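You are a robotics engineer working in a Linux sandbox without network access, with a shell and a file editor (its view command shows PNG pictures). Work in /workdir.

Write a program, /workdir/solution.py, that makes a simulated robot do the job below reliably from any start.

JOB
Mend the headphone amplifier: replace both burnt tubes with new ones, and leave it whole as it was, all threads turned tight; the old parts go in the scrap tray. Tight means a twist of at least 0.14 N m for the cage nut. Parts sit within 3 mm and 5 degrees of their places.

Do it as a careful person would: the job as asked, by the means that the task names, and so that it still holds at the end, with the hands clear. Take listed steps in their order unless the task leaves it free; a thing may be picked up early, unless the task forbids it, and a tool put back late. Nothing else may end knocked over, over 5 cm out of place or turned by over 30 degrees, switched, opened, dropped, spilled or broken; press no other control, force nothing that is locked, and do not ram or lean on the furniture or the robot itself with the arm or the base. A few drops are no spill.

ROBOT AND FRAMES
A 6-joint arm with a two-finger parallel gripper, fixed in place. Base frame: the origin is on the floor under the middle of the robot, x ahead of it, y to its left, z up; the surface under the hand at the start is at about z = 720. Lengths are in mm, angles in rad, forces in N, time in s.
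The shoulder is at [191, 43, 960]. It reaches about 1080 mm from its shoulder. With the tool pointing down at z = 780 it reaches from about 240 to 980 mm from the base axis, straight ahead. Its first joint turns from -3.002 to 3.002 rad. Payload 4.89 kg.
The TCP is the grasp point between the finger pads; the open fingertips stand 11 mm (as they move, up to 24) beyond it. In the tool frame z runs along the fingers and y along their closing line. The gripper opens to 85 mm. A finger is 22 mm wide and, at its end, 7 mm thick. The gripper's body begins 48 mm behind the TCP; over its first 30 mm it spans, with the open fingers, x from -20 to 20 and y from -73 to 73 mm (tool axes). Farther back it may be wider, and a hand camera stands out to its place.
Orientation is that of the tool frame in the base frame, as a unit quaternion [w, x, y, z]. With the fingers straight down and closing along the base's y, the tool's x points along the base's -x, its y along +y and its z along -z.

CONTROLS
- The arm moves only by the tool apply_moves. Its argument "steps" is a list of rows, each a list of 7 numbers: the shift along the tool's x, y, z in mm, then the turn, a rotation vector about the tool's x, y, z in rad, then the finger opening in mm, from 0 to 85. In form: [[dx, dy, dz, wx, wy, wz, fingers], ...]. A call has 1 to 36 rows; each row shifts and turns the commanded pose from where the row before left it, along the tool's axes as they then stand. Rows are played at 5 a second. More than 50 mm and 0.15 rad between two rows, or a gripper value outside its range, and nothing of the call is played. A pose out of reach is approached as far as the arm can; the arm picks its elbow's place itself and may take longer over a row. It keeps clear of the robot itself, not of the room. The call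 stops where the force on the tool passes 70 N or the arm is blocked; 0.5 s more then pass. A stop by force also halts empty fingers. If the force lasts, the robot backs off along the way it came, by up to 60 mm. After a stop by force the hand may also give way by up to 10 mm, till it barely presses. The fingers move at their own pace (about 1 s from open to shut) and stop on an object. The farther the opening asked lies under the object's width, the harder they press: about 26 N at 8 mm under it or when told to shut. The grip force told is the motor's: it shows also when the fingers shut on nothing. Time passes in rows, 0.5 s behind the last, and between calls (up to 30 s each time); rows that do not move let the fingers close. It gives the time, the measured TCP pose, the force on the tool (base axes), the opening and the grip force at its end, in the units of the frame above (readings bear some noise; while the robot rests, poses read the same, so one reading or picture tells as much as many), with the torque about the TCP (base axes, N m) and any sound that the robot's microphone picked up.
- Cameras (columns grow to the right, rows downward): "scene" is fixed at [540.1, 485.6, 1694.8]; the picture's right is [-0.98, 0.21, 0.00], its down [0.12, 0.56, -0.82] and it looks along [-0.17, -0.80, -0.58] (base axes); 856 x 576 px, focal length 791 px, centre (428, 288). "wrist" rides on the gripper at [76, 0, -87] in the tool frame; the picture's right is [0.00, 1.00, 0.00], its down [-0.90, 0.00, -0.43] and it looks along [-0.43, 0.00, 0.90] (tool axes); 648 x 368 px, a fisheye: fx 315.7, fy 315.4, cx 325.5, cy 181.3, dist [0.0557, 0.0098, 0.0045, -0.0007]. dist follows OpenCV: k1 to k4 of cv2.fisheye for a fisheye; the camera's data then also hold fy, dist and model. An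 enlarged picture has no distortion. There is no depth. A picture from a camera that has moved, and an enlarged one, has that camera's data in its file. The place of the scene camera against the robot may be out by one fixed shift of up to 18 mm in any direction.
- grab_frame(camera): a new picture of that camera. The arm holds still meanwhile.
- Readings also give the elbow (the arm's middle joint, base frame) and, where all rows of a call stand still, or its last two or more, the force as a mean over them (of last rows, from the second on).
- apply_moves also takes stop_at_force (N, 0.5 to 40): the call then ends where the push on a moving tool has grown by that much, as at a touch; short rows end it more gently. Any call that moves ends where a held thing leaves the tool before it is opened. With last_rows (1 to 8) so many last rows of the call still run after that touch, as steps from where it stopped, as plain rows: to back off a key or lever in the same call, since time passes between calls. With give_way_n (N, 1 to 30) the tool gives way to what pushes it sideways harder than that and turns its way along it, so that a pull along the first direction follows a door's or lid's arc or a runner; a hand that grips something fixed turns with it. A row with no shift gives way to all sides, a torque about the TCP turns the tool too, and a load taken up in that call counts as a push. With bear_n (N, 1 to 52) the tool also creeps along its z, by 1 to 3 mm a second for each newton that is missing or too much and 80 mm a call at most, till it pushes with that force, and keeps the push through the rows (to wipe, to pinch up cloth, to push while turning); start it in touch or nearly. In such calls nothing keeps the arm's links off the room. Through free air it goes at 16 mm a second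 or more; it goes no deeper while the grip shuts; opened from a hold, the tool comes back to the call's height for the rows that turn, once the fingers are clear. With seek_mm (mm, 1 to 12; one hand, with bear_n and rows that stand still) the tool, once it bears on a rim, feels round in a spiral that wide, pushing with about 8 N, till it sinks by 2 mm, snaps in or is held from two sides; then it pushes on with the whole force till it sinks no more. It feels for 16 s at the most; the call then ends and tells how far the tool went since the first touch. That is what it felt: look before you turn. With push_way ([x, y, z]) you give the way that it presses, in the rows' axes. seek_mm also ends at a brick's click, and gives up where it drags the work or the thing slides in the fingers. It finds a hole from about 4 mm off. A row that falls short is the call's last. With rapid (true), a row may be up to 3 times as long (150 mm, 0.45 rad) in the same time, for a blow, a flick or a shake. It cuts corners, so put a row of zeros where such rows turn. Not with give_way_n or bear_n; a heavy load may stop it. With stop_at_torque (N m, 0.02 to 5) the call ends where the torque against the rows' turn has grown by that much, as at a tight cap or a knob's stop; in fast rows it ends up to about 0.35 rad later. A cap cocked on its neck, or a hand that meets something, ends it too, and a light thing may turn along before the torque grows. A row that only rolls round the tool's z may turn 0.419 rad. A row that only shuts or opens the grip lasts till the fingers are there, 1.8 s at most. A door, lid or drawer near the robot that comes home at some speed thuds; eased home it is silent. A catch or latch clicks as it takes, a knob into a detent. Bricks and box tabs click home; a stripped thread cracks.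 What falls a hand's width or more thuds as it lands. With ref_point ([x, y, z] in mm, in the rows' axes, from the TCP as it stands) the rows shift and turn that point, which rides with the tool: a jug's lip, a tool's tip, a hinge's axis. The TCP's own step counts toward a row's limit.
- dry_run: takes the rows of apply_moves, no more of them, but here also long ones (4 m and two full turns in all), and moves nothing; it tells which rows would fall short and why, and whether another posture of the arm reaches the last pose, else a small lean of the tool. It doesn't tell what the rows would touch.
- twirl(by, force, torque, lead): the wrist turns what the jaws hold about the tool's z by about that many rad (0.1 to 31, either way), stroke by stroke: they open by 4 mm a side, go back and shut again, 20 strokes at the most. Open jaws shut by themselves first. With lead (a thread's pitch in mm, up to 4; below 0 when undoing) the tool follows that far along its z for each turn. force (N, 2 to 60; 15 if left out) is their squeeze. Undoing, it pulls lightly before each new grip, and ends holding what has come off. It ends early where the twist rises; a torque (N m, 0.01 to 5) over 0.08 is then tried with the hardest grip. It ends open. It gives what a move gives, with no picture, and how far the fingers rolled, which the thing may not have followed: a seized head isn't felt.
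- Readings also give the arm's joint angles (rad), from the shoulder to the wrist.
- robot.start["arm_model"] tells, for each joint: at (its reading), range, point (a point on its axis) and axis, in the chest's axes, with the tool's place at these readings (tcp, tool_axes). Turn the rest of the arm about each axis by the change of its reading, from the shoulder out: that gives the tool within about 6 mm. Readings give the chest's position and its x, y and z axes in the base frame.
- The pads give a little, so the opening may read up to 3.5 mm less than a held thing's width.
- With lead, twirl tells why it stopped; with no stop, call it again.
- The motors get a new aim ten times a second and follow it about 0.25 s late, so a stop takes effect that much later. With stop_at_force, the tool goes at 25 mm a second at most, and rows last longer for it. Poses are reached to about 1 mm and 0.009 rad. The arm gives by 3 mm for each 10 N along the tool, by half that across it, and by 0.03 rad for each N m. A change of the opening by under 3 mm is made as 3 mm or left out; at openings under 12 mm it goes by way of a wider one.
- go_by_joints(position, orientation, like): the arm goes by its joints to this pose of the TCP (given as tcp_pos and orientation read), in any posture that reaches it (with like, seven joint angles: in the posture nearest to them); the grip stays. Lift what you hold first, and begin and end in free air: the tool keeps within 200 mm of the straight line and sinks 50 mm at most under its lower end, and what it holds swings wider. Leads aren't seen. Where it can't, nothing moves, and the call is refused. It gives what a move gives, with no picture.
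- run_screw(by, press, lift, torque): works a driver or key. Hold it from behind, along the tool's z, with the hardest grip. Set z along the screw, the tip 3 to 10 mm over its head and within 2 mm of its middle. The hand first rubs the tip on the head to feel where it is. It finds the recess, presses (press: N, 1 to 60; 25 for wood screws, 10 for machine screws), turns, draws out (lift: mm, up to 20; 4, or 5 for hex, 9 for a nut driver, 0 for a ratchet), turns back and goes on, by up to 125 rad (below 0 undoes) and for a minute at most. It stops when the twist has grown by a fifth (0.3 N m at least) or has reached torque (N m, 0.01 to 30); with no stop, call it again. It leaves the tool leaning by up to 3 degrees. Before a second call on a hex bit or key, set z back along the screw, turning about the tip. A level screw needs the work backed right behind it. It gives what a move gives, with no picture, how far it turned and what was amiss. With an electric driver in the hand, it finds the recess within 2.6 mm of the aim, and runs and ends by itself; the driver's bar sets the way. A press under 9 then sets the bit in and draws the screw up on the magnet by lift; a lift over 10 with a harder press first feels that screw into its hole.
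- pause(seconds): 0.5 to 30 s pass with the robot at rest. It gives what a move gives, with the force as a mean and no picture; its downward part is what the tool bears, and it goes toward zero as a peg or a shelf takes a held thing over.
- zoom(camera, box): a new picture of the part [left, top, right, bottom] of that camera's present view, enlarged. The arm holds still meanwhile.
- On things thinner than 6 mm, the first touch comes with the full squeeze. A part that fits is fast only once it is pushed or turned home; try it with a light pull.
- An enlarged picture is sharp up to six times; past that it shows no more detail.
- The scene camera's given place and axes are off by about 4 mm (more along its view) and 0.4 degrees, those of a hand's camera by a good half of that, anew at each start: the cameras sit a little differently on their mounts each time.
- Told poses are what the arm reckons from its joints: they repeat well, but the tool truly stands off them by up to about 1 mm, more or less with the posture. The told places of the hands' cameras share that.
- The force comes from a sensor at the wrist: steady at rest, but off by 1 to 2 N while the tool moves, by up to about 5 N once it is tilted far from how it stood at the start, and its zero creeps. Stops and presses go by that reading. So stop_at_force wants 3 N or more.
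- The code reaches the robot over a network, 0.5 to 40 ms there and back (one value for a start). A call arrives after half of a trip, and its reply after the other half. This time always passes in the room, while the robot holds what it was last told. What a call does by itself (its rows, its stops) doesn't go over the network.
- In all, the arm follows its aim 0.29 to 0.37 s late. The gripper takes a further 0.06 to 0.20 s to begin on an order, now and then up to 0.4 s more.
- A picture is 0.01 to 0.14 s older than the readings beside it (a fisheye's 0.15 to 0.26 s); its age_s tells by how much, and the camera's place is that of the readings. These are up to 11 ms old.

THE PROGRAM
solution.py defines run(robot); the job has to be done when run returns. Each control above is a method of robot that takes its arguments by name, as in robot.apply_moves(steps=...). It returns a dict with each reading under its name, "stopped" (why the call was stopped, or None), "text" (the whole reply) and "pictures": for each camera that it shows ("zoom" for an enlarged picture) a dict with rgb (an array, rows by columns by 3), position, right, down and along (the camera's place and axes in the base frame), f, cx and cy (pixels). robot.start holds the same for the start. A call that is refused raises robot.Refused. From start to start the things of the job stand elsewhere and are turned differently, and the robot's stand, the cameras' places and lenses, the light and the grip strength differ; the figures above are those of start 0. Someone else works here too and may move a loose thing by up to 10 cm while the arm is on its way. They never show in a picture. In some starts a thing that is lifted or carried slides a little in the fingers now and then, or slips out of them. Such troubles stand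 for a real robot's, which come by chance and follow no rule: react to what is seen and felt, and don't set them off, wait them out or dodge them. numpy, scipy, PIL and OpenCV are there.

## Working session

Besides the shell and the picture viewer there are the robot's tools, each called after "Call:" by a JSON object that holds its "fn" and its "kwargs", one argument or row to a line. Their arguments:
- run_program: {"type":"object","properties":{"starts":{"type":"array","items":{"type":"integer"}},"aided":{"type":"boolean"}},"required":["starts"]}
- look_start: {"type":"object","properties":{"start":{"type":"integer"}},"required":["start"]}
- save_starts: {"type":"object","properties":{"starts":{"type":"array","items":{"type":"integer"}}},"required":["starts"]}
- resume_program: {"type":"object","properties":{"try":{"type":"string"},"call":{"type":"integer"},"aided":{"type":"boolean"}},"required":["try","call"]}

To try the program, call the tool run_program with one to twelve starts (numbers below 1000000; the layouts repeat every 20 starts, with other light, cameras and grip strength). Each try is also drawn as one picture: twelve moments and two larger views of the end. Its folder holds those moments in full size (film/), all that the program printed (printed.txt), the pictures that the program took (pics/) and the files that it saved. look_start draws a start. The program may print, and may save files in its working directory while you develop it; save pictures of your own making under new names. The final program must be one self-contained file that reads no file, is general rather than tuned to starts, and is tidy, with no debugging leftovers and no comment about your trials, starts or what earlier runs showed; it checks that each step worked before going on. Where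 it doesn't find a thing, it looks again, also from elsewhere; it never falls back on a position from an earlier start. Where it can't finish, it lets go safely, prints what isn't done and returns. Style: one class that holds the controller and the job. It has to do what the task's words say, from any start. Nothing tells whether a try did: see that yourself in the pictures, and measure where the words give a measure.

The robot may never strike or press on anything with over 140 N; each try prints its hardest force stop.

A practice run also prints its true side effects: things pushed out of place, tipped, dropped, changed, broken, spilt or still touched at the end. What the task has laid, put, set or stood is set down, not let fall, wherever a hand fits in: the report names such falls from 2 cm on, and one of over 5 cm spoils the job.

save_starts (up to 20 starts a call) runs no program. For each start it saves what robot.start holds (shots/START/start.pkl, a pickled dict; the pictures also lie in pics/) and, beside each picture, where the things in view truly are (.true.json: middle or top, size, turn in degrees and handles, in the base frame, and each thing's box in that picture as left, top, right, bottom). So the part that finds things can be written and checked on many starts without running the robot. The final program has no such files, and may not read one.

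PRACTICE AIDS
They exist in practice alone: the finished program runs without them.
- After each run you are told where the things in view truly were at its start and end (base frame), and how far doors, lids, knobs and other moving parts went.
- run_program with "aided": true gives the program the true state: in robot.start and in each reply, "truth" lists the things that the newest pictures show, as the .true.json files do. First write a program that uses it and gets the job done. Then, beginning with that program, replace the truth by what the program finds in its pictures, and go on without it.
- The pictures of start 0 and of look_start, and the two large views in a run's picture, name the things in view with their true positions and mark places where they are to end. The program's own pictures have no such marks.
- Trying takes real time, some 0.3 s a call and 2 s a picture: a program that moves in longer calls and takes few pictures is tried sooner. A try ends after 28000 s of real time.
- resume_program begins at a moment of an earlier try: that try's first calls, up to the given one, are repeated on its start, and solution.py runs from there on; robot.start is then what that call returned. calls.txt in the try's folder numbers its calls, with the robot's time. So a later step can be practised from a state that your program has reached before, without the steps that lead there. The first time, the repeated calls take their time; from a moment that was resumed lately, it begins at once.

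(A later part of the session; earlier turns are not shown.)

```bash
cd /workdir; sed -n 1,420p dev/main.py
```

```text
"""Mends the headphone amplifier: takes it apart, swaps both tubes and builds it up again.

Things are found with the hand camera by fitting their known shapes to colours and edges.
Poses are 4x4 matrices in the base frame, in mm and rad; a thing's origin is the middle of its foot.
"""
import contextlib
import itertools
from types import SimpleNamespace

import cv2
import numpy as np
from scipy.optimize import differential_evolution, least_squares
from scipy.spatial.transform import Rotation

TABLE = 720.0
UP = np.array([0.0, 0.0, 1.0])
DOWN = np.diag([-1.0, 1.0, -1.0, 1.0])  # the tool pointing down, closing along y

# The arm: first joint's axis, shoulder height, length and the wrist's offsets.
BASE = np.array([60.0, 0.0])
SHOULDER, ARM, WRIST_SIDE, WRIST_BACK, WRIST = 960.0, 816.0, 133.7, 100.0, 242.0
SWEEP, ROLL = 1.89, 2.93  # how far the first joint turns clear of the robot's body, and how far the wrist rolls

LEAN, PLAY = 1.1, 14.0  # the hand's greatest lean; how much wider than a part the jaws open to let it go
CRAMPED = 700.0  # the strain above which the hand has too little room

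PITCH = 1.0  # of the studs' thread
FLATS, CORNERS, FACE = 20.4, 22.1, np.pi / 4  # the octagonal nut: its widths, and the turn from flat to flat
TWIST, ENOUGH = 0.24, 0.175  # N m to which the nuts are turned, or at which the jaws may slip; 0.14 is tight
CLUTTER, TALL, LARGE = TABLE + 140, TABLE + 280, 330.0  # assumed tops of unknown things: TALL if longer than LARGE
CELL, CORNER, CELLS = 5.0, np.array([-300.0, -1150.0]), (460, 290)  # the map of the table

# Colours against the table's green: log of red/green, of blue/green and of brightness; middle and width.
COLOURS = {
    "green": ((0.0, 0.0, -0.25), (0.11, 0.1, 1.2)),
    "dark": ((0.2, 0.15, -1.2), (0.15, 0.15, 0.85)),
    "metal": ((0.19, 0.13, 0.15), (0.12, 0.12, 0.85)),
    "cream": ((0.21, 0.07, 0.2), (0.11, 0.13, 0.7)),
    "brown": ((0.48, -0.05, -0.45), (0.2, 0.14, 0.8)),
    "red": ((1.0, 0.06, -1.0), (0.45, 0.22, 1.5)),
    "wood": ((0.35, -0.13, -0.05), (0.15, 0.16, 0.7)),
}


# ---------------------------------------------------------------- poses

def pose(shift=(0, 0, 0), turn=(0, 0, 0)):
    matrix = np.eye(4)
    matrix[:3, :3] = Rotation.from_rotvec(turn).as_matrix()
    matrix[:3, 3] = shift
    return matrix


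def level(x=0.0, y=0.0, z=0.0, yaw=0.0):
    return pose((x, y, z), (0, 0, yaw))


def raised(matrix, height):
    return pose(height * UP) @ matrix


def inverse(matrix):
    return np.linalg.inv(matrix)


def apply(matrix, points):
    return np.asarray(points, float) @ matrix[:3, :3].T + matrix[:3, 3]


def turn_of(matrix):
    return Rotation.from_matrix(matrix[:3, :3]).as_rotvec()


def yaw_of(matrix):
    return np.arctan2(-matrix[0, 1], matrix[1, 1])


def apart(one, other):
    """The level distance between two poses."""
    return np.linalg.norm(one[:2, 3] - other[:2, 3])


def shift_between(one, other):
    """How far two level poses differ, a turn counted at 100 mm from the middle."""
    return max(apart(one, other), 100 * abs(wrap(yaw_of(one) - yaw_of(other))))


def wrap(angle):
    return (angle + np.pi) % (2 * np.pi) - np.pi


def unit(vectors):
    return vectors / (np.linalg.norm(vectors, axis=-1, keepdims=True) + 1e-9)


def turns(count):
    return np.arange(count) * 2 * np.pi / count


# ---------------------------------------------------------------- the arm

def posture(tool):
    """How the arm holds a tool pose: the tool's lean and yaw, the wrist's roll and joints, and the reach to spare."""
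    lean = unit(np.cross(-UP, tool[:3, 2])) * np.arccos(np.clip(-tool[2, 2], -1, 1))
    wrist, shoulder = tool[:3, 3] - WRIST * tool[:3, 2], np.array([*BASE, SHOULDER])
    x, y = wrist[:2] - BASE
    out = np.sqrt(max(x * x + y * y - WRIST_SIDE ** 2, 1))
    bearing = np.arctan2(y, x) - np.arctan2(WRIST_SIDE, out)
    side = np.array([-np.sin(bearing), np.cos(bearing), 0])
    back = unit(np.cross(side, tool[:3, 2]))
    joints = np.cumsum([wrist, WRIST_BACK * back, -WRIST_SIDE * side], axis=0)
    roll = -np.arctan2(back @ tool[:3, 1], back @ tool[:3, 0])
    yaw = bearing - roll + wrap(yaw_of(pose(turn=-lean) @ tool) - bearing + roll)
    reach = np.linalg.norm(joints[2] - shoulder)
    spare = min(ARM - reach, reach - 220, out - 260)
    return SimpleNamespace(lean=lean, bearing=bearing, yaw=yaw, roll=roll, joints=joints, spare=spare)


def within_reach(tool):
    """The pose, drawn towards the base if it lies too far out, and round it if it lies too far back."""
    inward = pose((*5 * unit(BASE - tool[:2, 3]), 0))
    while posture(tool).spare < 12 and np.linalg.norm(tool[:2, 3] - BASE) > 500:
        tool = inward @ tool
    bearing = posture(tool).bearing
    return level(*BASE, 0, np.clip(bearing, -SWEEP, SWEEP) - bearing) @ level(*-BASE) @ tool


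def swing(start, end, step):
    """Poses from start to end, round the base, eased in and out, and with the wrist's roll kept in range."""
    def coordinates(tool):
        (x, y), arm = tool[:2, 3] - BASE, posture(tool)
        return np.r_[np.arctan2(y, x), np.hypot(x, y), tool[2, 3], arm.yaw, arm.lean]

    first, change = coordinates(start), coordinates(end) - coordinates(start)
    length = np.linalg.norm(change[:3] * [first[1] + max(change[1], 0), 1, 1])
    need = max(length / step, (abs(change[3]) + np.linalg.norm(change[4:])) / 0.135)
    if need < 0.002:
        return []
    count = int(np.ceil(need + 1.6)) if need > 0.1 else 1
    pace = np.minimum(1, 0.4 * np.minimum(np.arange(1, count + 1), np.arange(count, 0, -1)))
    return [pose((*BASE + radius * np.array([np.cos(angle), np.sin(angle)]), z), lean) @ level(yaw=yaw) @ DOWN
            for angle, radius, z, yaw, *lean in first + np.outer(np.cumsum(pace) / pace.sum(), change)]


def outlook(bearing, radius, z):
    """A tool pose from which the camera looks down and outward."""
    return within_reach(level(*BASE, z, bearing) @ level(radius) @ DOWN)


# ---------------------------------------------------------------- shapes

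def line(start, end, step=3.0):
    """Edge samples, one to a row: the point and its tangent."""
    start, end = np.array(start, float), np.array(end, float)
    count = max(2, int(np.linalg.norm(end - start) / step))
    points = start + (np.arange(count)[:, None] + 0.5) / count * (end - start)
    return np.c_[points, np.tile(unit(end - start), (count, 1))]


def ring(radius, z, x=0.0, y=0.0, count=40):
    cos, sin, zero = np.cos(turns(count)), np.sin(turns(count)), np.zeros(count)
    return np.c_[x + radius * cos, y + radius * sin, z + zero, -sin, cos, zero]


def frame(half_x, half_y, z, x=0.0, y=0.0, corner=0.5, step=3.0):
    a, b = half_x - corner, half_y - corner
    return np.vstack([line((x - a, y + s * half_y, z), (x + a, y + s * half_y, z), step) for s in (-1, 1)]
                     + [line((x + s * half_x, y - b, z), (x + s * half_x, y + b, z), step) for s in (-1, 1)])


def box(half_x, half_y, low, high, x=0.0, y=0.0):
    return x, y, half_x, half_y, low, high, False


def rod(radius, low, high, x=0.0, y=0.0):
    return x, y, radius, radius, low, high, True


def patch(colour, z, xs, ys):
    """Coloured spots, the same on both sides of x = 0."""
    return [(x, y, z, colour) for x in sorted({*xs, *(-x for x in xs)}) for y in ys]


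def wreath(colour, z, radius, count=8):
    return [(x, y, z, colour) for x, y in ring(radius, z, count=count)[:, :2]]


def shape(edges, solids=(), rods=(), domes=(), spots=()):
    """Fixed edges, solids that hide and obstruct, rods and domes seen by their outline, and coloured spots."""
    return SimpleNamespace(edges=np.vstack(edges), solids=list(solids), rods=list(rods), domes=list(domes),
                           spots=list(spots))


def shifted(form, x, y, z):
    def moved(solids):
        return [(s[0] + x, s[1] + y, s[2], s[3], s[4] + z, s[5] + z, s[6]) for s in solids]
    return shape([form.edges + [x, y, z, 0, 0, 0]], moved(form.solids), moved(form.rods),
                 spots=[(u + x, v + y, w + z, colour) for u, v, w, colour in form.spots])


def joined(forms):
    """One shape out of several, the first standing on the table, with the spots that show from above."""
    solids = [solid for form in forms for solid in form.solids]
    spots = forms[0].spots + [spot for form in forms[1:] for spot in form.spots if spot[3] != "green"]
    covered = hidden(5000 * UP, np.array([spot[:3] for spot in spots], float), [(solids, np.eye(4), -2.0)])
    return shape([form.edges for form in forms], solids, [one for form in forms for one in form.rods],
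                 forms[0].domes, list(itertools.compress(spots, ~covered)))


SIDES = (-1, 1)
STUD, PIN, SOCKET = 99.0, 70.0, 32.0  # along the amplifier's x; its y runs to the back
SHELF = level(0, 81.2, 96.4)  # midway between the tops of its two transformers
SOCKET_RIM = shape([ring(16.5, 57), ring(10.1, 57)], [rod(16.5, 45, 57)])
PIN_TIP = shape([ring(2.8, 141.2, count=24)], [rod(2.8, 124, 141.2), rod(4.8, 45, 124)], [rod(2.8, 134, 141)])
STUD_TIP = shape([ring(1.9, 164, count=16), ring(5.4, 153.2, count=20)], [rod(3, 153, 163.3), rod(5.4, 45, 153.2)],
                 [rod(3, 157, 163)])
CHASSIS = shape(
    [frame(119.7, 79.9, 44.6, y=34.1, corner=4)]
    + [line((s * 131.7, -42, 46), (s * 131.7, 110, 46)) for s in SIDES]
    + [frame(31.4, 24.1, z, s * 77.7, 81.2, corner=5) for s in SIDES for z in (47, 96.4)]
    + [ring(12.7, 89.2, s * 18, 83.9) for s in SIDES],
    [box(119.7, 79.9, 0, 44.6, y=34.1)] + [box(6, 82, 0, 44.6, s * 125.7, 34) for s in SIDES]
    + [box(31.4, 24.1, 45, 96.4, s * 77.7, 81.2) for s in SIDES] + [rod(12.7, 45, 89.2, s * 18, 83.9) for s in SIDES],
    spots=patch("cream", 45, (0, 55, 108), (-40, -24)) + patch("cream", 45, (0, 55), (26,))
    + patch("dark", 96, (55, 100), (66, 97)) + patch("metal", 89, (18,), (84,)) + patch("brown", 46, (126,), (-35, 30))
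    + patch("green", 45, (152,), (-30, 40, 110)) + patch("green", 45, (0, 100), (-80,)))
AMPLIFIER = [CHASSIS] + [shifted(form, s * x, 0, 0) for s in SIDES
                         for form, x in ((SOCKET_RIM, SOCKET), (PIN_TIP, PIN), (STUD_TIP, STUD))]
CAGE = shape(
    [frame(114, 34, 110)] + [ring(3.6, 110, s * STUD, count=16) for s in SIDES]
    + [line((s * x, -23, 110), (s * x, 23, 110), 5) for s in SIDES for slot in range(44, 77, 8)
       for x in (slot - 1.5, slot + 1.5)],
    [box(114, 34, 0, 110), box(24, 7, 110, 132)],
    spots=patch("dark", 110, (0, 35, 75, 109), (-28, 28)) + patch("brown", 132, (0, 9, 18), (0,))
    + patch("green", 110, (0, 70), (-48, 48)) + patch("green", 110, (128,), (-15, 15)))
CAGE_TOPPLED = shape(
    [frame(114, 34, 110), frame(114, 34, 106), frame(24, 7, 132)]
    + [line((s * 24, y, 110), (s * 24, y, 132)) for s in SIDES for y in (-7, 7)]
    + [line((-114, -34, z), (114, -34, z)) for z in (0, 9.5)]
    + [line((s * 114, -34, z), (s * 114, 34, z)) for s in SIDES for z in (0, 9.5)],
    [box(114, 34, 106, 110), box(24, 7, 110, 132)],
    [rod(1.3, 10, 104, x, -31.6) for x in np.linspace(-111.6, 111.6, 19)],
    spots=patch("dark", 108, (0, 35, 75, 109), (-28, 28)) + patch("dark", 4, (0, 35, 75, 109), (-32,))
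    + patch("brown", 123, (0, 9, 18), (0,)) + patch("green", -14, (0, 70), (-32,)) + patch("green", 55, (130,), (-32,)))
NUT = shape([ring(11.1, 15), ring(3.3, 15, count=20), ring(11, 4.8), ring(6, 0, count=24), ring(3.3, 0, count=20)],
            [rod(11, 4.8, 15), rod(6, 0, 4.8)], [rod(11, 5.5, 14), rod(6, 0, 4.8)],
            spots=wreath("metal", 15, 7.5) + wreath("green", 15, 18))
CAP = shape([ring(7.95, 15), ring(8, 0.7), ring(3, 0, count=20)], [rod(8, 0, 14.5)], [rod(8, 1, 13)],
            spots=wreath("metal", 15, 4.5, 6) + [(0, 0, 15, "metal")] + wreath("green", 11, 15))
SMALL_PART = wreath("not green", 9, 5.5, 12) + wreath("metal", 11, 5, 4) + wreath("green", 8, 17, 12)
RETAINER = shape(
    [frame(82, 17, 8)] + [ring(r, 8, s * x) for s in SIDES for r, x in ((3.5, PIN), (9.8, SOCKET))],
    [box(82, 17, 0, 8)],
    spots=patch("red", 8, (0, 16, 50, 77), (-11, 11)) + patch("green", 8, (0, 60), (-27, 27))
    + patch("green", 8, (92,), (-8, 8)))
RETAINER_TOPPLED = shape([RETAINER.edges, frame(82, 17, 0)], RETAINER.solids, spots=RETAINER.spots)
TUBE = shape([ring(4.2, 80, count=20), ring(9.25, 75.8), ring(16, 10), ring(16, 24.8)],
             [rod(9.5, 0, 10), rod(16, 10, 24.8), rod(14.4, 24.8, 66), rod(9.2, 66, 75.8)],
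             [rod(16, 10, 24.8), rod(14.4, 29, 60)], [(14.7, 65.2, 62, 74)])
STAND = shape([frame(24, 60, 20)] + [ring(10.6, 20, y=s * 33, count=24) for s in SIDES], [box(24, 60, 0, 20)],
              spots=patch("wood", 20, (19,), (-54, -15, 0, 15, 54)) + patch("wood", 20, (0,), (0,))
              + patch("green", 20, (36,), (-45, 0, 45)) + patch("green", 20, (14,), (-74, 74)))
TRAY = shape([frame(54.7, 84.4, 27, corner=12), frame(52.2, 81.7, 27.5, corner=12)],
             [box(55, 85, 0, 4)] + [box(2, 85, 0, 27, x=s * 53) for s in SIDES]
             + [box(55, 2, 0, 27, y=s * 83) for s in SIDES],
             spots=patch("red", 27, (0, 46), (-76, -38, 0, 38, 76)) + patch("green", 14, (74,), (-60, 0, 60))
             + patch("green", 14, (30,), (-106, 106)))


def finger_reach(gap):
    """How far the fingertips stand beyond the TCP."""
    return np.sqrt(57.06 ** 2 - (gap / 2 - 5) ** 2) - 32.3


def gripper(gap):
    """Fingers, links and palm as solids in the tool frame."""
    tip, inner = finger_reach(gap), gap / 2
    solids = [box(20, 45, -80, -48)]
    for side in SIDES:
        solids += [box(11, 3.8, tip - 38, tip, y=side * (inner + 3.8)),
                   box(8, 4, tip - 38, tip - 6, y=side * (inner + 11)),
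                   box(14, 9, tip - 38, tip - 24, y=side * (inner + 12)),
                   box(14, 14, tip - 55, tip - 38, y=side * (inner + 17)),
                   box(20, 16 + inner / 4, -62, tip - 44, y=side * (28 + inner * 0.45))]
    return solids


WRIST_AND_CAMERA = [rod(44, -300, -80), box(32, 24, -115, -72, x=70)]


def points_in(solids, step=9.0):
    """Points that fill the solids."""
    found = []
    for x, y, half_x, half_y, low, high, is_round in solids:
        spans = (-half_x, half_x), (-half_y, half_y), (low, high)
        points = np.array(list(itertools.product(*(np.linspace(a, b, min(2 + int((b - a) / step), 7))
                                                   for a, b in spans))))
        if is_round:
            points[:, :2] *= half_x / np.maximum(np.hypot(points[:, :1], points[:, 1:2]), half_x)
        found.append(points + [x, y, 0])
    return np.vstack(found)


def clearance(points, solid):
    """How near the points come to a solid, or to the space under it."""
    x, y, half_x, half_y, _, high, is_round = solid
    across = np.abs(points[:, :2] - (x, y))
    beside = np.hypot(*across.T) - half_x if is_round else (across - (half_x, half_y)).max(1)
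    return np.maximum(beside, points[:, 2] - high).min()


def outline(form, eye):
    """The edge samples of a shape as seen from a point given in its own frame."""
    found = [form.edges]
    for x, y, radius, _, low, high, _ in form.rods:
        distance = np.hypot(eye[0] - x, eye[1] - y)
        if distance > 1.2 * radius:
            for side in SIDES:
                angle = np.arctan2(eye[1] - y, eye[0] - x) + side * np.arccos(radius / distance)
                u, v = x + radius * np.cos(angle), y + radius * np.sin(angle)
                found.append(line((u, v, low), (u, v, high), max(1.2, (high - low) / 10)))
    for radius, z, low, high in form.domes:
        sight = eye - z * UP
        distance = np.linalg.norm(sight)
        across = unit(np.cross(sight, [0.01, 1, 0.01]))
        axes = np.array([across, np.cross(sight / distance, across), sight / distance])
        rim = ring(radius * np.sqrt(1 - (radius / distance) ** 2), radius ** 2 / distance, count=56)
        rim = np.c_[rim[:, :3] @ axes + z * UP, rim[:, 3:] @ axes]
        found.append(rim[(rim[:, 2] >= low) & (rim[:, 2] <= high)])
    return np.vstack(found)


def hidden(eye, points, bodies):
    """Which points lie behind or in the bodies, (solids, pose, growth) each, seen from the eye."""
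    result = np.zeros(len(points), bool)
    for solids, place, grow in bodies:
        back = inverse(place)
        start = apply(back, eye)
        rays = apply(back, points) - start + 1e-9
        for x, y, half_x, half_y, low, high, is_round in solids:
            one = (np.array([x - half_x, y - half_y, low]) - grow - start) / rays
            two = (np.array([x + half_x, y + half_y, high]) + grow - start) / rays
            enter, leave = np.minimum(one, two).max(1), np.maximum(one, two).min(1)
            if is_round:
                offset = start[:2] - (x, y)
                a, b = (rays[:, :2] ** 2).sum(1), rays[:, :2] @ offset
                root = np.sqrt(np.maximum(b * b - a * (offset @ offset - (half_x + grow) ** 2), 0))
                enter, leave = np.maximum(enter, (-b - root) / a), np.minimum(leave, (-b + root) / a)
            result |= (enter < leave) & (enter < 1) & (leave > 0)
    return result


# ---------------------------------------------------------------- pictures

def table_green(picture):
    """The colour of the table top, which is the white balance for all other colours."""
    rgb = np.asarray(picture["rgb"], float)[::3, ::3].reshape(-1, 3)
    red, green, blue = rgb.T
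    top = (green > 1.08 * red) & (green > blue) & (green > 45)
    return np.median(rgb[top], 0) if top.sum() > 500 else None


def make_view(picture, mount, green):
    """A picture with its camera's pose and model, its colours and their gradients."""
    told = np.eye(4)
    axes = np.array([picture["right"], picture["down"], picture["along"]], float).T
    told[:3, :3], told[:3, 3] = Rotation.from_matrix(axes).as_matrix(), picture["position"]
    rgb = np.asarray(picture["rgb"], np.float32)
    soft = cv2.GaussianBlur(np.log(rgb + 25), (0, 0), 1.0)
    tone = np.log((cv2.GaussianBlur(rgb, (0, 0), 0.8) + 8) / (green + 8)).astype(np.float32)
    return SimpleNamespace(camera=told @ mount, dist=picture.get("dist"), size=np.array(rgb.shape[1::-1]), bodies=[],
                           focal=np.array([picture["f"], picture.get("fy", picture["f"])]),
                           centre=np.array([picture["cx"], picture["cy"]]) - 0.5,
                           tone=tone @ np.float32([[1, 0, 0], [-1, -1, 1], [0, 1, 0]]),
                           gx=cv2.Sobel(soft, -1, 1, 0, scale=1 / 8), gy=cv2.Sobel(soft, -1, 0, 1, scale=1 / 8))


def among(view, bodies):
    """The view, with these bodies hiding things as well."""
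    return SimpleNamespace(**{**vars(view), "bodies": view.bodies + bodies})


def project(view, points, camera=None):
    camera = view.camera if camera is None else camera
    local = (points - camera[:3, 3]) @ camera[:3, :3]
    if view.dist is None:
        flat = local[..., :2] / np.maximum(local[..., 2:], 1e-3)
    else:
        radius = np.linalg.norm(local[..., :2], axis=-1, keepdims=True) + 1e-9
        angle = np.minimum(np.arctan2(radius, local[..., 2:]), 1.5)
        flat = local[..., :2] / radius * angle * np.polyval([*view.dist[::-1], 1], angle ** 2)
    return flat * view.focal + view.centre


def in_picture(view, pixels):
    return ((pixels >= 3) & (pixels < view.size - 4)).all(-1)


def sample(image, pixels):
    pixels = np.clip(pixels, -1e4, 1e4).astype(np.float32)
    return cv2.remap(image, pixels[..., 0], pixels[..., 1], cv2.INTER_LINEAR)


def on_map(chart, points):
    """What a map of the table holds under the points."""
    columns, rows = np.moveaxis(np.rint((points[..., :2] - CORNER) / CELL).astype(int), -1, 0)
    return chart[np.clip(rows, 0, CELLS[0] - 1), np.clip(columns, 0, CELLS[1] - 1)]


def depth_in(region):
    """How far each cell of a map lies inside a region; below zero outside it."""
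    inside, outside = (cv2.distanceTransform(np.uint8(side), cv2.DIST_L2, 3) for side in (region > 0, region == 0))
    return CELL * (np.minimum(inside, 200) - np.minimum(outside, 200))


def likeness(tones, colour):
    if colour == "not green":
        return 1 - likeness(tones, "green")
    middle, width = COLOURS[colour]
    return np.exp(-(((tones - np.float32(middle)) / np.float32(width)) ** 2).sum(-1) ** 2)
```

```bash
cd /workdir; sed -n 420,860p dev/main.py
```

```text
    return np.exp(-(((tones - np.float32(middle)) / np.float32(width)) ** 2).sum(-1) ** 2)


def unhidden(view, bodies):
    """A mask of the picture outside the outlines of the bodies."""
    clear = np.pad(np.ones(view.size[::-1] - 6, np.uint8), 3)
    for solids, place, grow in bodies:
        for solid in solids:
            grown = np.add(solid[:6], [0, 0, grow + 1, grow + 1, -grow, grow])
            corners = project(view, apply(place, points_in([(*grown, solid[6])], 15)))
            cv2.fillConvexPoly(clear, cv2.convexHull(np.clip(corners, -5000, 5000).astype(np.int32)), 0)
    return clear


def colour_match(view, form, place):
    """How well the shape's spots that are in sight have their colours."""
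    points = apply(place, np.reshape([spot[:3] for spot in form.spots], (-1, 3)))
    pixels = project(view, points)
    seen = in_picture(view, pixels) & ~hidden(view.camera[:3, 3], points, [(form.solids, place, -2.0)] + view.bodies)
    if seen.sum() < 4:
        return 1.0
    tones = sample(view.tone, pixels[None])[0]
    return float(np.mean([likeness(tones[i], form.spots[i][3]) for i in np.flatnonzero(seen)]))


def colour_search(views, spots, centre, radius, yaws, taken, region=np.ones(CELLS, bool)):
    """The level pose near a point, off the taken places and in a region of the map, where the colours fit best."""
    size = max(np.hypot(x, y) for x, y, _, _ in spots)
    step = float(np.clip(size / 12, 2, 4))
    inner, pad = int(radius / step), int(size / step) + 2
    axis = np.arange(-inner - pad, inner + pad + 1) * step
    xs, ys = np.meshgrid(centre[0] + axis, centre[1] + axis, indexing="ij")
    layers = {}
    for z, colour in {spot[2:] for spot in spots}:
        total, count = 0.004, 0.01
        for view in views:
            pixels = project(view, np.dstack([xs, ys, np.full(xs.shape, centre[2] + z)]))
            seen = sample(unhidden(view, view.bodies), pixels) > 0
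            total, count = total + seen * likeness(sample(view.tone, pixels), colour), count + seen
        layers[z, colour] = cv2.GaussianBlur((total / count).astype(np.float32), (0, 0), 0.8)
    xs, ys = xs[pad:-pad, pad:-pad], ys[pad:-pad, pad:-pad]
    allowed = (np.hypot(xs - centre[0], ys - centre[1]) <= radius) & on_map(region, np.dstack([xs, ys]))
    for place in taken:
        allowed &= np.hypot(xs - place[0, 3], ys - place[1, 3]) > 14
    found = []
    for yaw in yaws:
        cells = np.rint(apply(level(yaw=yaw), [spot[:3] for spot in spots])[:, :2] / step).astype(int) + pad
        score = allowed * sum(layers[spot[2:]][i:i + len(xs), j:j + len(xs)] for spot, (i, j) in zip(spots, cells))
        best = np.unravel_index(score.argmax(), score.shape)
        found.append((score[best], xs[best], ys[best], centre[2], yaw))
    return level(*max(found)[1:])


def visible_edges(view, form, place):
    """The shape's edge samples that a view shows, with their pixels, normals and pixels per mm."""
    eye = view.camera[:3, 3]
    edges = outline(form, apply(inverse(place), eye))
    points = apply(place, edges[:, :3])
    pixels = project(view, points)
    along = project(view, points + 0.1 * edges[:, 3:] @ place[:3, :3].T) - pixels
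    scale = view.focal[0] / np.linalg.norm(points - eye, axis=1)
    keep = in_picture(view, pixels) & (np.linalg.norm(along, axis=1) > 0.025 * scale)
    keep &= ~hidden(eye, points, [(form.solids, place, -0.35)] + view.bodies)
    return edges[keep], pixels[keep], unit(along[keep])[:, ::-1] * [1, -1], scale[keep]


def edge_offsets(view, pixels, normals, reach):
    """For each sample the distance in pixels to the likeliest edge within reach along its normal, and its weight."""
    span = int(np.ceil(reach.max())) + 1
    steps = np.arange(-span, span + 1.0)
    probes = pixels[:, None] + steps[:, None] * normals[:, None]
    gx, gy = sample(view.gx, probes), sample(view.gy, probes)
    nx, ny = normals[:, None, :1], normals[:, None, 1:]
    across = np.sqrt(((gx * nx + gy * ny) ** 2).mean(-1))
    along = np.sqrt(((gx * ny - gy * nx) ** 2).mean(-1))
    left, middle, right = across[:, :-2], across[:, 1:-1], across[:, 2:]
    strength = np.maximum(middle - 1.5 * along[:, 1:-1], 0) * ((middle >= left) & (middle > right))
    away = steps[1:-1] / reach[:, None]
    best = (np.sqrt(strength) * np.maximum(1.2 - away ** 2, 0)).argmax(1)
    pick = np.arange(len(best)), best
    curve = np.minimum(left[pick] - 2 * middle[pick] + right[pick], -1e-9)
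    offset = steps[1:-1][best] + np.clip(0.5 * (left[pick] - right[pick]) / curve, -0.5, 0.5)
    return offset, np.clip(strength[pick] / 0.012 - 0.4, 0, 1) * (np.abs(offset) < 1.2 * reach)


def after_moves(place, points, moves):
    """Where points of a thing at a pose lie after each of the moves: shifts, then turns, in its frame."""
    turned = points @ Rotation.from_rotvec(moves[:, 3:]).as_matrix().transpose(0, 2, 1)
    return apply(place, turned + moves[:, None, :3])


def grain_of(view, blur):
    """The view's edges as a field of doubled directions, blurred by so many pixels."""
    gx, gy = view.gx, view.gy
    power = (gx * gx + gy * gy).mean(-1) + 0.015 ** 2
    return cv2.GaussianBlur(np.dstack([(gy * gy - gx * gx).mean(-1) / power, -2 * (gx * gy).mean(-1) / power]),
                            (0, 0), max(0.8, blur))


def roundness(views, points, radius):
    """How well the views show something bright and round, of about this radius, at each of the points."""
    rim, total, count = ring(1, 0, count=16)[:, :2], 0.0, 0.5
    doubled = -np.c_[rim[:, 0] ** 2 - rim[:, 1] ** 2, 2 * rim[:, 0] * rim[:, 1]]
    for view in views:
        eye, pixels = view.camera[:3, 3], project(view, points)[:, None]
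        reach = radius * view.focal[0] / np.linalg.norm(points - eye, axis=1)[:, None, None] * rim
        field = grain_of(view, 1.0)
        edges = np.max([(sample(field, pixels + size * reach) * doubled).sum(-1) for size in (0.9, 1.05, 1.2)], 0)
        metal = likeness(sample(view.tone, pixels + 0.55 * reach), "metal")
        seen = in_picture(view, pixels[:, 0]) & ~hidden(eye, points, view.bodies)
        total, count = total + seen * edges.mean(1) * (0.3 + metal.mean(1)), count + seen
    return total / count


def edge_judge(view, form, place, blur):
    """A function that tells of moves of a shape how well each lines it up with the view's edges."""
    edges, _, _, scale = visible_edges(view, form, place)
    if len(edges) < 10:
        return lambda moves: -np.linalg.norm(moves, axis=1) / 1000
    edges = edges[::1 + len(edges) // (250 if blur < 2 else 80)]
    field = grain_of(view, blur * np.median(scale))

    def judge(moves):
        pixels = project(view, after_moves(place, edges[:, :3], moves))
        ahead = project(view, after_moves(place, edges[:, :3] + edges[:, 3:], moves))
        along, grain = unit(ahead - pixels).T, sample(field, pixels).T
        return (grain[0] * (along[0] ** 2 - along[1] ** 2) + grain[1] * 2 * along[0] * along[1]).mean(0)
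    return judge


def colour_judge(view, form, place):
    """A function that tells of moves of a shape how well each fits its colours, with other colours round it."""
    points, colours = np.array([spot[:3] for spot in form.spots], float), np.array([spot[3] for spot in form.spots])
    clear = unhidden(view, view.bodies)
    fields = {colour: cv2.GaussianBlur((likeness(view.tone, colour) - 0.3) * clear, (0, 0), 3)
              for colour in set(colours) - {"green"}}

    def judge(moves):
        pixels = project(view, after_moves(place, points, moves))
        return (sum(sample(field, pixels[:, colours == colour]).mean(1) for colour, field in fields.items())
                - sample(fields[colours[0]], pixels[:, colours == "green"]).mean(1))
    return judge


def scan_edges(view, form, place, spans, step):
    """Of all moves within the spans, the one that lines the shape up best."""
    lever = np.linalg.norm(form.edges[:, :3], axis=1).max()
    counts = np.ceil(np.multiply(spans, [1, 1, 1, lever, lever, lever]) / step).astype(int)
    moves = np.array(list(itertools.product(*(np.linspace(-s, s, 2 * n + 1) for s, n in zip(spans, counts)))))
    judge = edge_judge(view, form, place, step / 2)
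    best = moves[np.concatenate([judge(chunk) for chunk in np.array_split(moves, 1 + len(moves) // 300)]).argmax()]
    return place @ pose(best[:3], best[3:])


def evolve(judges, place, spans):
    """The pose within the spans round a given one that the judges like best, bred from many random moves."""
    def cost(moves):
        return -sum(judge(moves.T) for judge in judges)

    moves = np.random.default_rng(0).uniform(-1, 1, (8000, 6)) * spans
    first = moves[np.concatenate([cost(chunk.T) for chunk in np.split(moves, 40)]).argsort()[:150]]
    best = differential_evolution(cost, np.outer(spans, SIDES), strategy="rand1bin", maxiter=120, tol=0.002, init=first,
                                  recombination=0.9, seed=0, polish=False, updating="deferred", vectorized=True).x
    return place @ pose(best[:3], best[3:])


def fit_edges(views, form, place, slack, start=None):
    """Refine a pose on edges, held to it by a prior of the given widths; also gives the share of edges found."""
    widths, nudges = np.maximum(slack, 1e-6), np.repeat([0.05, 0.0005], 3)
    first = np.eye(4) if start is None else inverse(place) @ start
    state = np.r_[first[:3, 3], turn_of(first)]

    def moved(values):
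        return place @ pose(values[:3], values[3:])

    for reach in (1.6, 1.2, 0.8, 0.6, 0.45, 0.45):
        terms = []
        for view in views:
            edges, pixels, normals, scale = visible_edges(view, form, moved(state))
            if len(edges) >= 10:
                limit = np.maximum(reach * scale, 1.2 + reach)
                shifts = project(view, after_moves(place, edges[:, :3], state + np.diag(nudges))) - pixels
                slopes = (shifts * normals).sum(-1).T / nudges
                terms.append((*edge_offsets(view, pixels, normals, limit), limit, slopes))
        if not terms:
            return place, 0.0
        (offset, weight, limit, slope), change = map(np.concatenate, zip(*terms)), np.zeros(6)
        for _ in range(5):
            miss = np.abs(offset - slope @ change) / limit
            trust = weight * np.maximum(1 - miss ** 2, 0) ** 2 / (1 + (3 * miss) ** 2) / (0.7 * limit) ** 2
            change = np.linalg.solve((slope.T * trust) @ slope + np.diag(widths ** -2.0),
                                     (slope.T * trust) @ offset - state / widths ** 2)
        state += change
    return moved(state), float(np.mean(weight * (miss < 0.65)))


def measure(view, form, place, spans, step, slack=None):
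    """A shape's pose near the given one, and the share of its edges that bear it out."""
    start = scan_edges(view, form, place, spans, step)
    return fit_edges([view], form, place, spans if slack is None else slack, start)


def tumbled(views, attitude, near, radius, bodies):
    """The share of edges found and the pose of a shape that fell near a pose and lies among bodies in an attitude."""
    form, roll, heights, tilts = attitude
    middle, rolled = np.mean([spot[2] for spot in form.spots]), pose(turn=(roll, 0, 0))
    form, axes = shifted(form, 0, 0, -middle), np.abs(rolled[:3, :3].T)
    place = level(*near[:2, 3], TABLE + np.mean(heights), np.arctan2(near[1, 0], near[0, 0]))
    place = place @ level(y=-middle * np.sin(roll)) @ rolled
    for shifts, turning, blur in (([radius, radius, np.ptp(heights) / 2], [*tilts, 1.6], 5),
                                  ([30, 30, 30], [0.4, 0.15, 0.2], 2.5), ([15, 10, 10], [0.2, 0.08, 0.06], 1),
                                  ([4, 4, 4], [0.1, 0.04, 0.02], 0.6)):
        judges = [colour_judge(view, form, place) for view in views]
        judges += [edge_judge(among(view, bodies if blur < 2 else []), form, place, blur) for view in views]
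        place = evolve(judges, place, np.r_[axes @ shifts, axes @ turning])
    place, share = fit_edges([among(view, bodies) for view in views], form, place, [3, 3, 3, 0.1, 0.03, 0.03])
    return share, place @ level(z=-middle)


def resting(views, form, near):
    """The share of edges found and the pose of a small round shape that stands or lies on the table near a pose."""
    middle, found = height_of(form) / 2, []
    form = shifted(form, 0, 0, -middle)
    standing = [(level(z=middle) @ pose(turn=(roll, 0, 0)), [7, 7, 0, 0, 0, 0]) for roll in (0, np.pi)]
    lying = [(level(z=form.solids[0][2], yaw=yaw) @ pose(turn=(np.pi / 2, 0, 0)), [7, 0, 7, 0, 0.2, 0])
             for yaw in turns(16)]
    for rest, spans in standing + lying:
        places, shares = zip(*(measure(view, form, near @ rest, spans, 1.2) for view in views))
        counts = np.array([len(visible_edges(view, form, place)[0]) for view, place in zip(views, places)])
        place = places[np.argmax(shares * counts)]
        place = fit_edges(views, form, place, spans)[0] @ level(z=-middle)
        found.append(((np.array(shares) - 0.4) @ counts, shares @ counts / max(counts.sum(), 100), place))
    return max(found, key=lambda one: one[0])[1:]


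def solve_mount(sightings, place):
    """The change of the camera's mount with which several views agree on a pose: change, pose and misfit in mm."""
    widths = np.array([6, 6, 0.3, 0.002, 0.002, 0.05, 3, 3, 3, 0.005, 0.005, 0.005])

    def misfit(state):
        moved, mount = place @ pose(state[:3], state[3:6]), pose(state[6:9], state[9:])
        return np.concatenate([((project(view, apply(moved, edges[:, :3]), view.camera @ mount) - pixels)
                                * normals).sum(1) / scale for view, (edges, pixels, normals, scale) in sightings])

    best = least_squares(lambda state: np.r_[misfit(state), state / widths], np.zeros(12), x_scale=widths).x
    return pose(best[6:9], best[9:]), place @ pose(best[:3], best[3:6]), np.sqrt(np.mean(misfit(best) ** 2))


# ---------------------------------------------------------------- things

def thing(name, form, holder=None, local=None, **facts):
    """A thing at a pose in its holder's frame, or in the base frame if it stands by itself."""
    return SimpleNamespace(name=name, form=form, holder=holder, local=local, lost=False, **facts)


def where(item):
    return item.local if item.holder is None else where(item.holder) @ item.local


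def height_of(form):
    return max(solid[5] for solid in form.solids)


def small_holds(width):
    """Grips on a nut or cap that stands, lies or is upside down; those cost least that let it be stood upright."""
    rests = [(level(yaw=yaw), (0, 0.3, 0.55, 0.8), (0, 0, 0, 0)) for yaw in turns(12)]
    rests += [(pose((0, 0, 15), (np.pi, 0, 0)) @ level(yaw=yaw), (0, 0.4, 0.8), (2, 2, 1)) for yaw in turns(12)]
    lying = pose((0, -width / 2, 11.5), (-np.pi / 2, 0, 0)) @ level(yaw=np.pi / 2)
    rests.append((lying, (-0.8, -0.4, 0, 0.4), (0, 1, 1, 1)))
    return [(rest @ pose((-4 * np.sin(lean), 0, 1 + 11 * abs(np.sin(lean))), (0, lean, 0)), width, 1200 * regrips)
            for rest, leans, counts in rests for lean, regrips in zip(leans, counts)]


# How each kind of part is handled. grip: the TCP over its foot; width and opening: of the jaws; turns: ways round
# to grip it; lift: the straight pull that frees it; touch: its height over the seat at first contact; push: N.
KINDS = {
    "cage nut": dict(form=NUT, grip=26, width=21, opening=32, turns=8, lift=20, touch=6, push=0, mate=STUD_TIP),
    "cage": dict(form=CAGE, grip=136, width=14, opening=36, turns=2, lift=130, touch=0, push=0, mate=None),
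    "cap": dict(form=CAP, grip=26, width=16, opening=30, turns=24, lift=28, touch=1, push=16, mate=PIN_TIP),
    "retainer": dict(form=RETAINER, grip=21, width=34, opening=48, turns=2, lift=32, touch=0, push=0, mate=None),
    "tube": dict(form=TUBE, grip=63, width=29, opening=44, turns=24, lift=30, touch=2, push=24, mate=SOCKET_RIM),
}
# Attitudes of a fallen part: its shape, its roll, the heights of its middle, and how far it may roll and pitch besides.
KINDS["cage"]["attitudes"] = [(CAGE, 0, (80, 190), (0.8, 0.6))] + [
    (CAGE_TOPPLED, s * np.pi / 2, (30, 70), (0.35, 0.15)) for s in SIDES]
KINDS["retainer"]["attitudes"] = [(RETAINER_TOPPLED, s * np.pi / 2, (0, 170), (0.9, 0.7)) for s in (0, -1, 1)]
# Grips for a part that lies askew: the pose of the fingertips, how wide the part is between them, and a cost.
KINDS["cage"]["holds"] = [(level(z=111.5), 14, 0)] + [
    (level(z=125, yaw=np.pi / 2) @ pose(turn=(0, s * lean, 0)) @ level(z=-6), 48, 200 + 800 * lean ** 2)
    for lean in (0.4, 0.75, 1.05, 1.3) for s in SIDES]
KINDS["retainer"]["holds"] = [
    (middle @ pose(turn=(roll, lean, 0)) @ level(z=-0.4 * width * abs(roll)), width,
     cost + 150 * abs(lean) + 2500 * abs(roll))
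    for x in (-70, -52, -26, 0, 26, 52, 70) for lean in (-0.5, -0.25, 0, 0.25, 0.5)
    for roll in (-0.3, -0.15, 0, 0.15, 0.3)
    for middle, width, cost in [(level(x, 0, 1.5), 34, 0)]
    + [(pose((x, s * 7, 4), (-s * np.pi / 2, 0, 0)), 8, 240) for s in SIDES]]
KINDS["cage nut"]["holds"], KINDS["cap"]["holds"] = small_holds(21), small_holds(16)
SEEK = [(0, 0), (0, 0)] + [tuple(p) for radius, n in ((1.1, 6), (2.2, 8)) for p in ring(radius, 0, count=n)[:, :2]]


class Mender:
    """The arm's controller, what it knows of the bench, and the job. A step that fails raises RuntimeError."""

    def __init__(self, robot):
        self.robot = robot
        self.hand, self.held, self.aim, self.snags = thing("hand", None), None, None, []
        self.read(robot.start)
        self.opening = self.grasp = min(self.gap, 85.0)
        self.green, self.mount = None, np.eye(4)
        self.lens = make_view(robot.start["pictures"]["wrist"], np.eye(4), 100.0)
        self.lens.camera = inverse(self.tool) @ self.lens.camera
        self.free, self.inland = np.zeros(CELLS, bool), np.zeros(CELLS)
        self.off_clutter = self.off_tall = np.full(CELLS, 999.0)

        self.amplifier = thing("amplifier", joined(AMPLIFIER), turns=1)
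        self.stand, self.tray = thing("tube stand", STAND, turns=2), thing("scrap tray", TRAY, turns=2)
        self.nuts = [self.part("cage nut", s * STUD, 157) for s in SIDES]
        self.cage, self.retainer = self.part("cage", 0, 47), self.part("retainer", 0, 124)
        self.caps = [self.part("cap", s * PIN, 133) for s in SIDES]
        self.burnt = [self.part("tube", s * SOCKET, 47, "burnt tube") for s in SIDES]
        self.new = [self.part("tube", s * SOCKET, 47, "new tube") for s in SIDES]
        for tube, side in zip(self.new, SIDES):
            tube.holder, tube.local = tube.home = self.stand, level(0, side * 33, 10)
        self.things = [self.amplifier, self.stand, self.tray, self.cage, self.retainer,
                       *self.nuts, *self.caps, *self.burnt, *self.new]

    def part(self, kind, x, z, name=None):
        seat = level(x, 0, z)
        return thing(name or kind, holder=self.amplifier, local=seat, seat=seat, home=(self.amplifier, seat),
                     **KINDS[kind])

    # ------------------------------------------------------------ moving

    @property
    def tool(self):
        return self.hand.local

    def read(self, reply):
        """Take in the readings. The aim, the pose last commanded, is drawn towards the measured pose."""
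        w, x, y, z = reply["orientation"]
        self.hand.local = pose(reply["tcp_pos"], Rotation.from_quat([x, y, z, w]).as_rotvec())
        self.gap, self.roll, self.twist = reply["finger_gap"], reply["joint angles"][-1], reply["torque"][2]
        off = np.eye(4) if self.aim is None or reply["stopped"] else inverse(self.tool) @ self.aim
        self.aim = self.tool @ pose(np.clip(off[:3, 3] / 2, -0.7, 0.7), np.clip(turn_of(off) / 2, -0.002, 0.002))

    def play(self, rows, **limits):
        """Play rows and make sure that what was held still is."""
        reply = self.robot.apply_moves(steps=np.array(rows, float).tolist(), **limits)
        for row in rows:
            self.aim = self.aim @ pose(row[:3], row[3:6])
        self.read(reply)
        if self.held and self.gap < self.grasp - 4.5:
            part, self.held = self.held, None
            part.holder, part.local, part.lost = None, where(part), True
            raise RuntimeError(f"the {part.name} slipped out of the fingers")
        return reply

    def row(self, down=0.0, roll=0.0):
        return [0, 0, down, 0, 0, roll, self.opening]

    def rolling(self, angle, lead=0.0, step=0.415):
        count = max(1, int(np.ceil(abs(angle) / step)))
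        return [self.row(lead * angle / count / (2 * np.pi), angle / count)] * count

    def jaws(self, opening):
        self.opening = opening
        self.play([self.row()])

    def follow(self, poses, **limits):
        """Move through the poses; gives the reply of the last call."""
        for first in range(0, len(poses), 36):
            chunk = poses[first:first + 36]
            steps = [inverse(a) @ b for a, b in zip([self.aim] + chunk, chunk)]
            reply = self.play([[*step[:3, 3], *turn_of(step), self.opening] for step in steps], **limits)
            if any(key.startswith("out of reach") for key in reply):
                self.aim = self.tool
                raise RuntimeError("a pose was out of reach")
            if reply["stopped"]:
                break
        return reply

    def go(self, *corners):
        """Move through free air by way of the corners and come to rest."""
        step = 40 if self.held else 47
        legs = [swing(a, b, step) for a, b in zip((self.aim, *corners), corners)]
        reply = self.follow(sum(legs, []) + [corners[-1]] * 2)
        if reply["stopped"]:
            raise RuntimeError("the arm was stopped on its way")

    def creep(self, target, force, step=5.0):
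        """Move straight to a pose's place until the force has grown by so much; gives the reply if it did."""
        way = target[:3, 3] - self.aim[:3, 3]
        count = max(1, int(np.ceil(np.linalg.norm(way) / step - 0.01)))
        reply = self.follow([pose(way * (i + 1) / count) @ self.aim for i in range(count)], stop_at_force=force)
        return reply if reply["stopped"] else None

    def feel(self, rise, force, step=2.0):
        """Creep straight up or down."""
        return self.creep(raised(self.aim, rise), force, step)

    def settle(self, target):
        """Go to a pose. The first joint's coarse steps leave a sideways miss, which a tilt of the wrist takes out."""
        self.go(target)
        side = level(yaw=posture(target).bearing)[:3, 1]
        for _ in range(2):
            miss = np.clip((target[:3, 3] - self.tool[:3, 3]) @ side, -2, 2)
            if abs(miss) < 0.3:
                return
            wrist = self.aim[:3, 3] - WRIST * self.aim[:3, 2]
            self.follow([pose(wrist, np.cross(side, UP) * miss / WRIST) @ pose(-wrist) @ self.aim])

    def bulk(self):
        """The corners of the hand and its load, in the tool frame."""
        load = [apply(self.held.local, points_in(self.held.form.solids, 100))] if self.held else []
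        return np.vstack([points_in(gripper(0) + WRIST_AND_CAMERA, 100), *load])

    def above(self, tool, least=CLUTTER + 25):
        """The pose lifted, where need be, until the hand and its load clear everything on the bench."""
        top = max([least] + [where(item)[2, 3] + height_of(item.form) for item in self.known(self.held)])
        return within_reach(raised(tool, max(0, top + 18 - apply(tool, self.bulk())[:, 2].min())))

    def cross(self, target, stoop=False):
        """Rise and go over to a place above the target, the higher if the way leads over unknown things."""
        bulk = self.bulk()
        way = np.array([apply(step, bulk) for step in swing(self.aim, target, 20) + [target]])
        least = TALL if on_map(self.off_clutter, way).min() < CELL else CLUTTER + 25
        self.go(self.above(self.aim, least), self.above(target, least), *[self.above(target)] * stoop)

    def strain(self, tool, opening, part):
        """The cost of a tool pose: nearness to other things, to the end of the reach and of the wrist's roll."""
        arm = posture(tool)
        points = np.vstack([apply(tool, points_in(gripper(opening) + WRIST_AND_CAMERA)),
                            *(joint + ring(45, -45, count=6)[:, :3] for joint in arm.joints)])
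        gaps = [points[:, 2].min() - TABLE + 10]
        for item in self.known(part):
            if apart(where(item), tool) < 330 + WRIST * np.linalg.norm(arm.lean):
                local = apply(inverse(where(item)), points)
                gaps += [clearance(local, solid) for solid in item.form.solids]
        gaps += [np.maximum(on_map(chart, points), points[:, 2] - top).min() / 2 + 4
                 for chart, top in ((self.off_clutter, CLUTTER), (self.off_tall - 25, TALL))]
```

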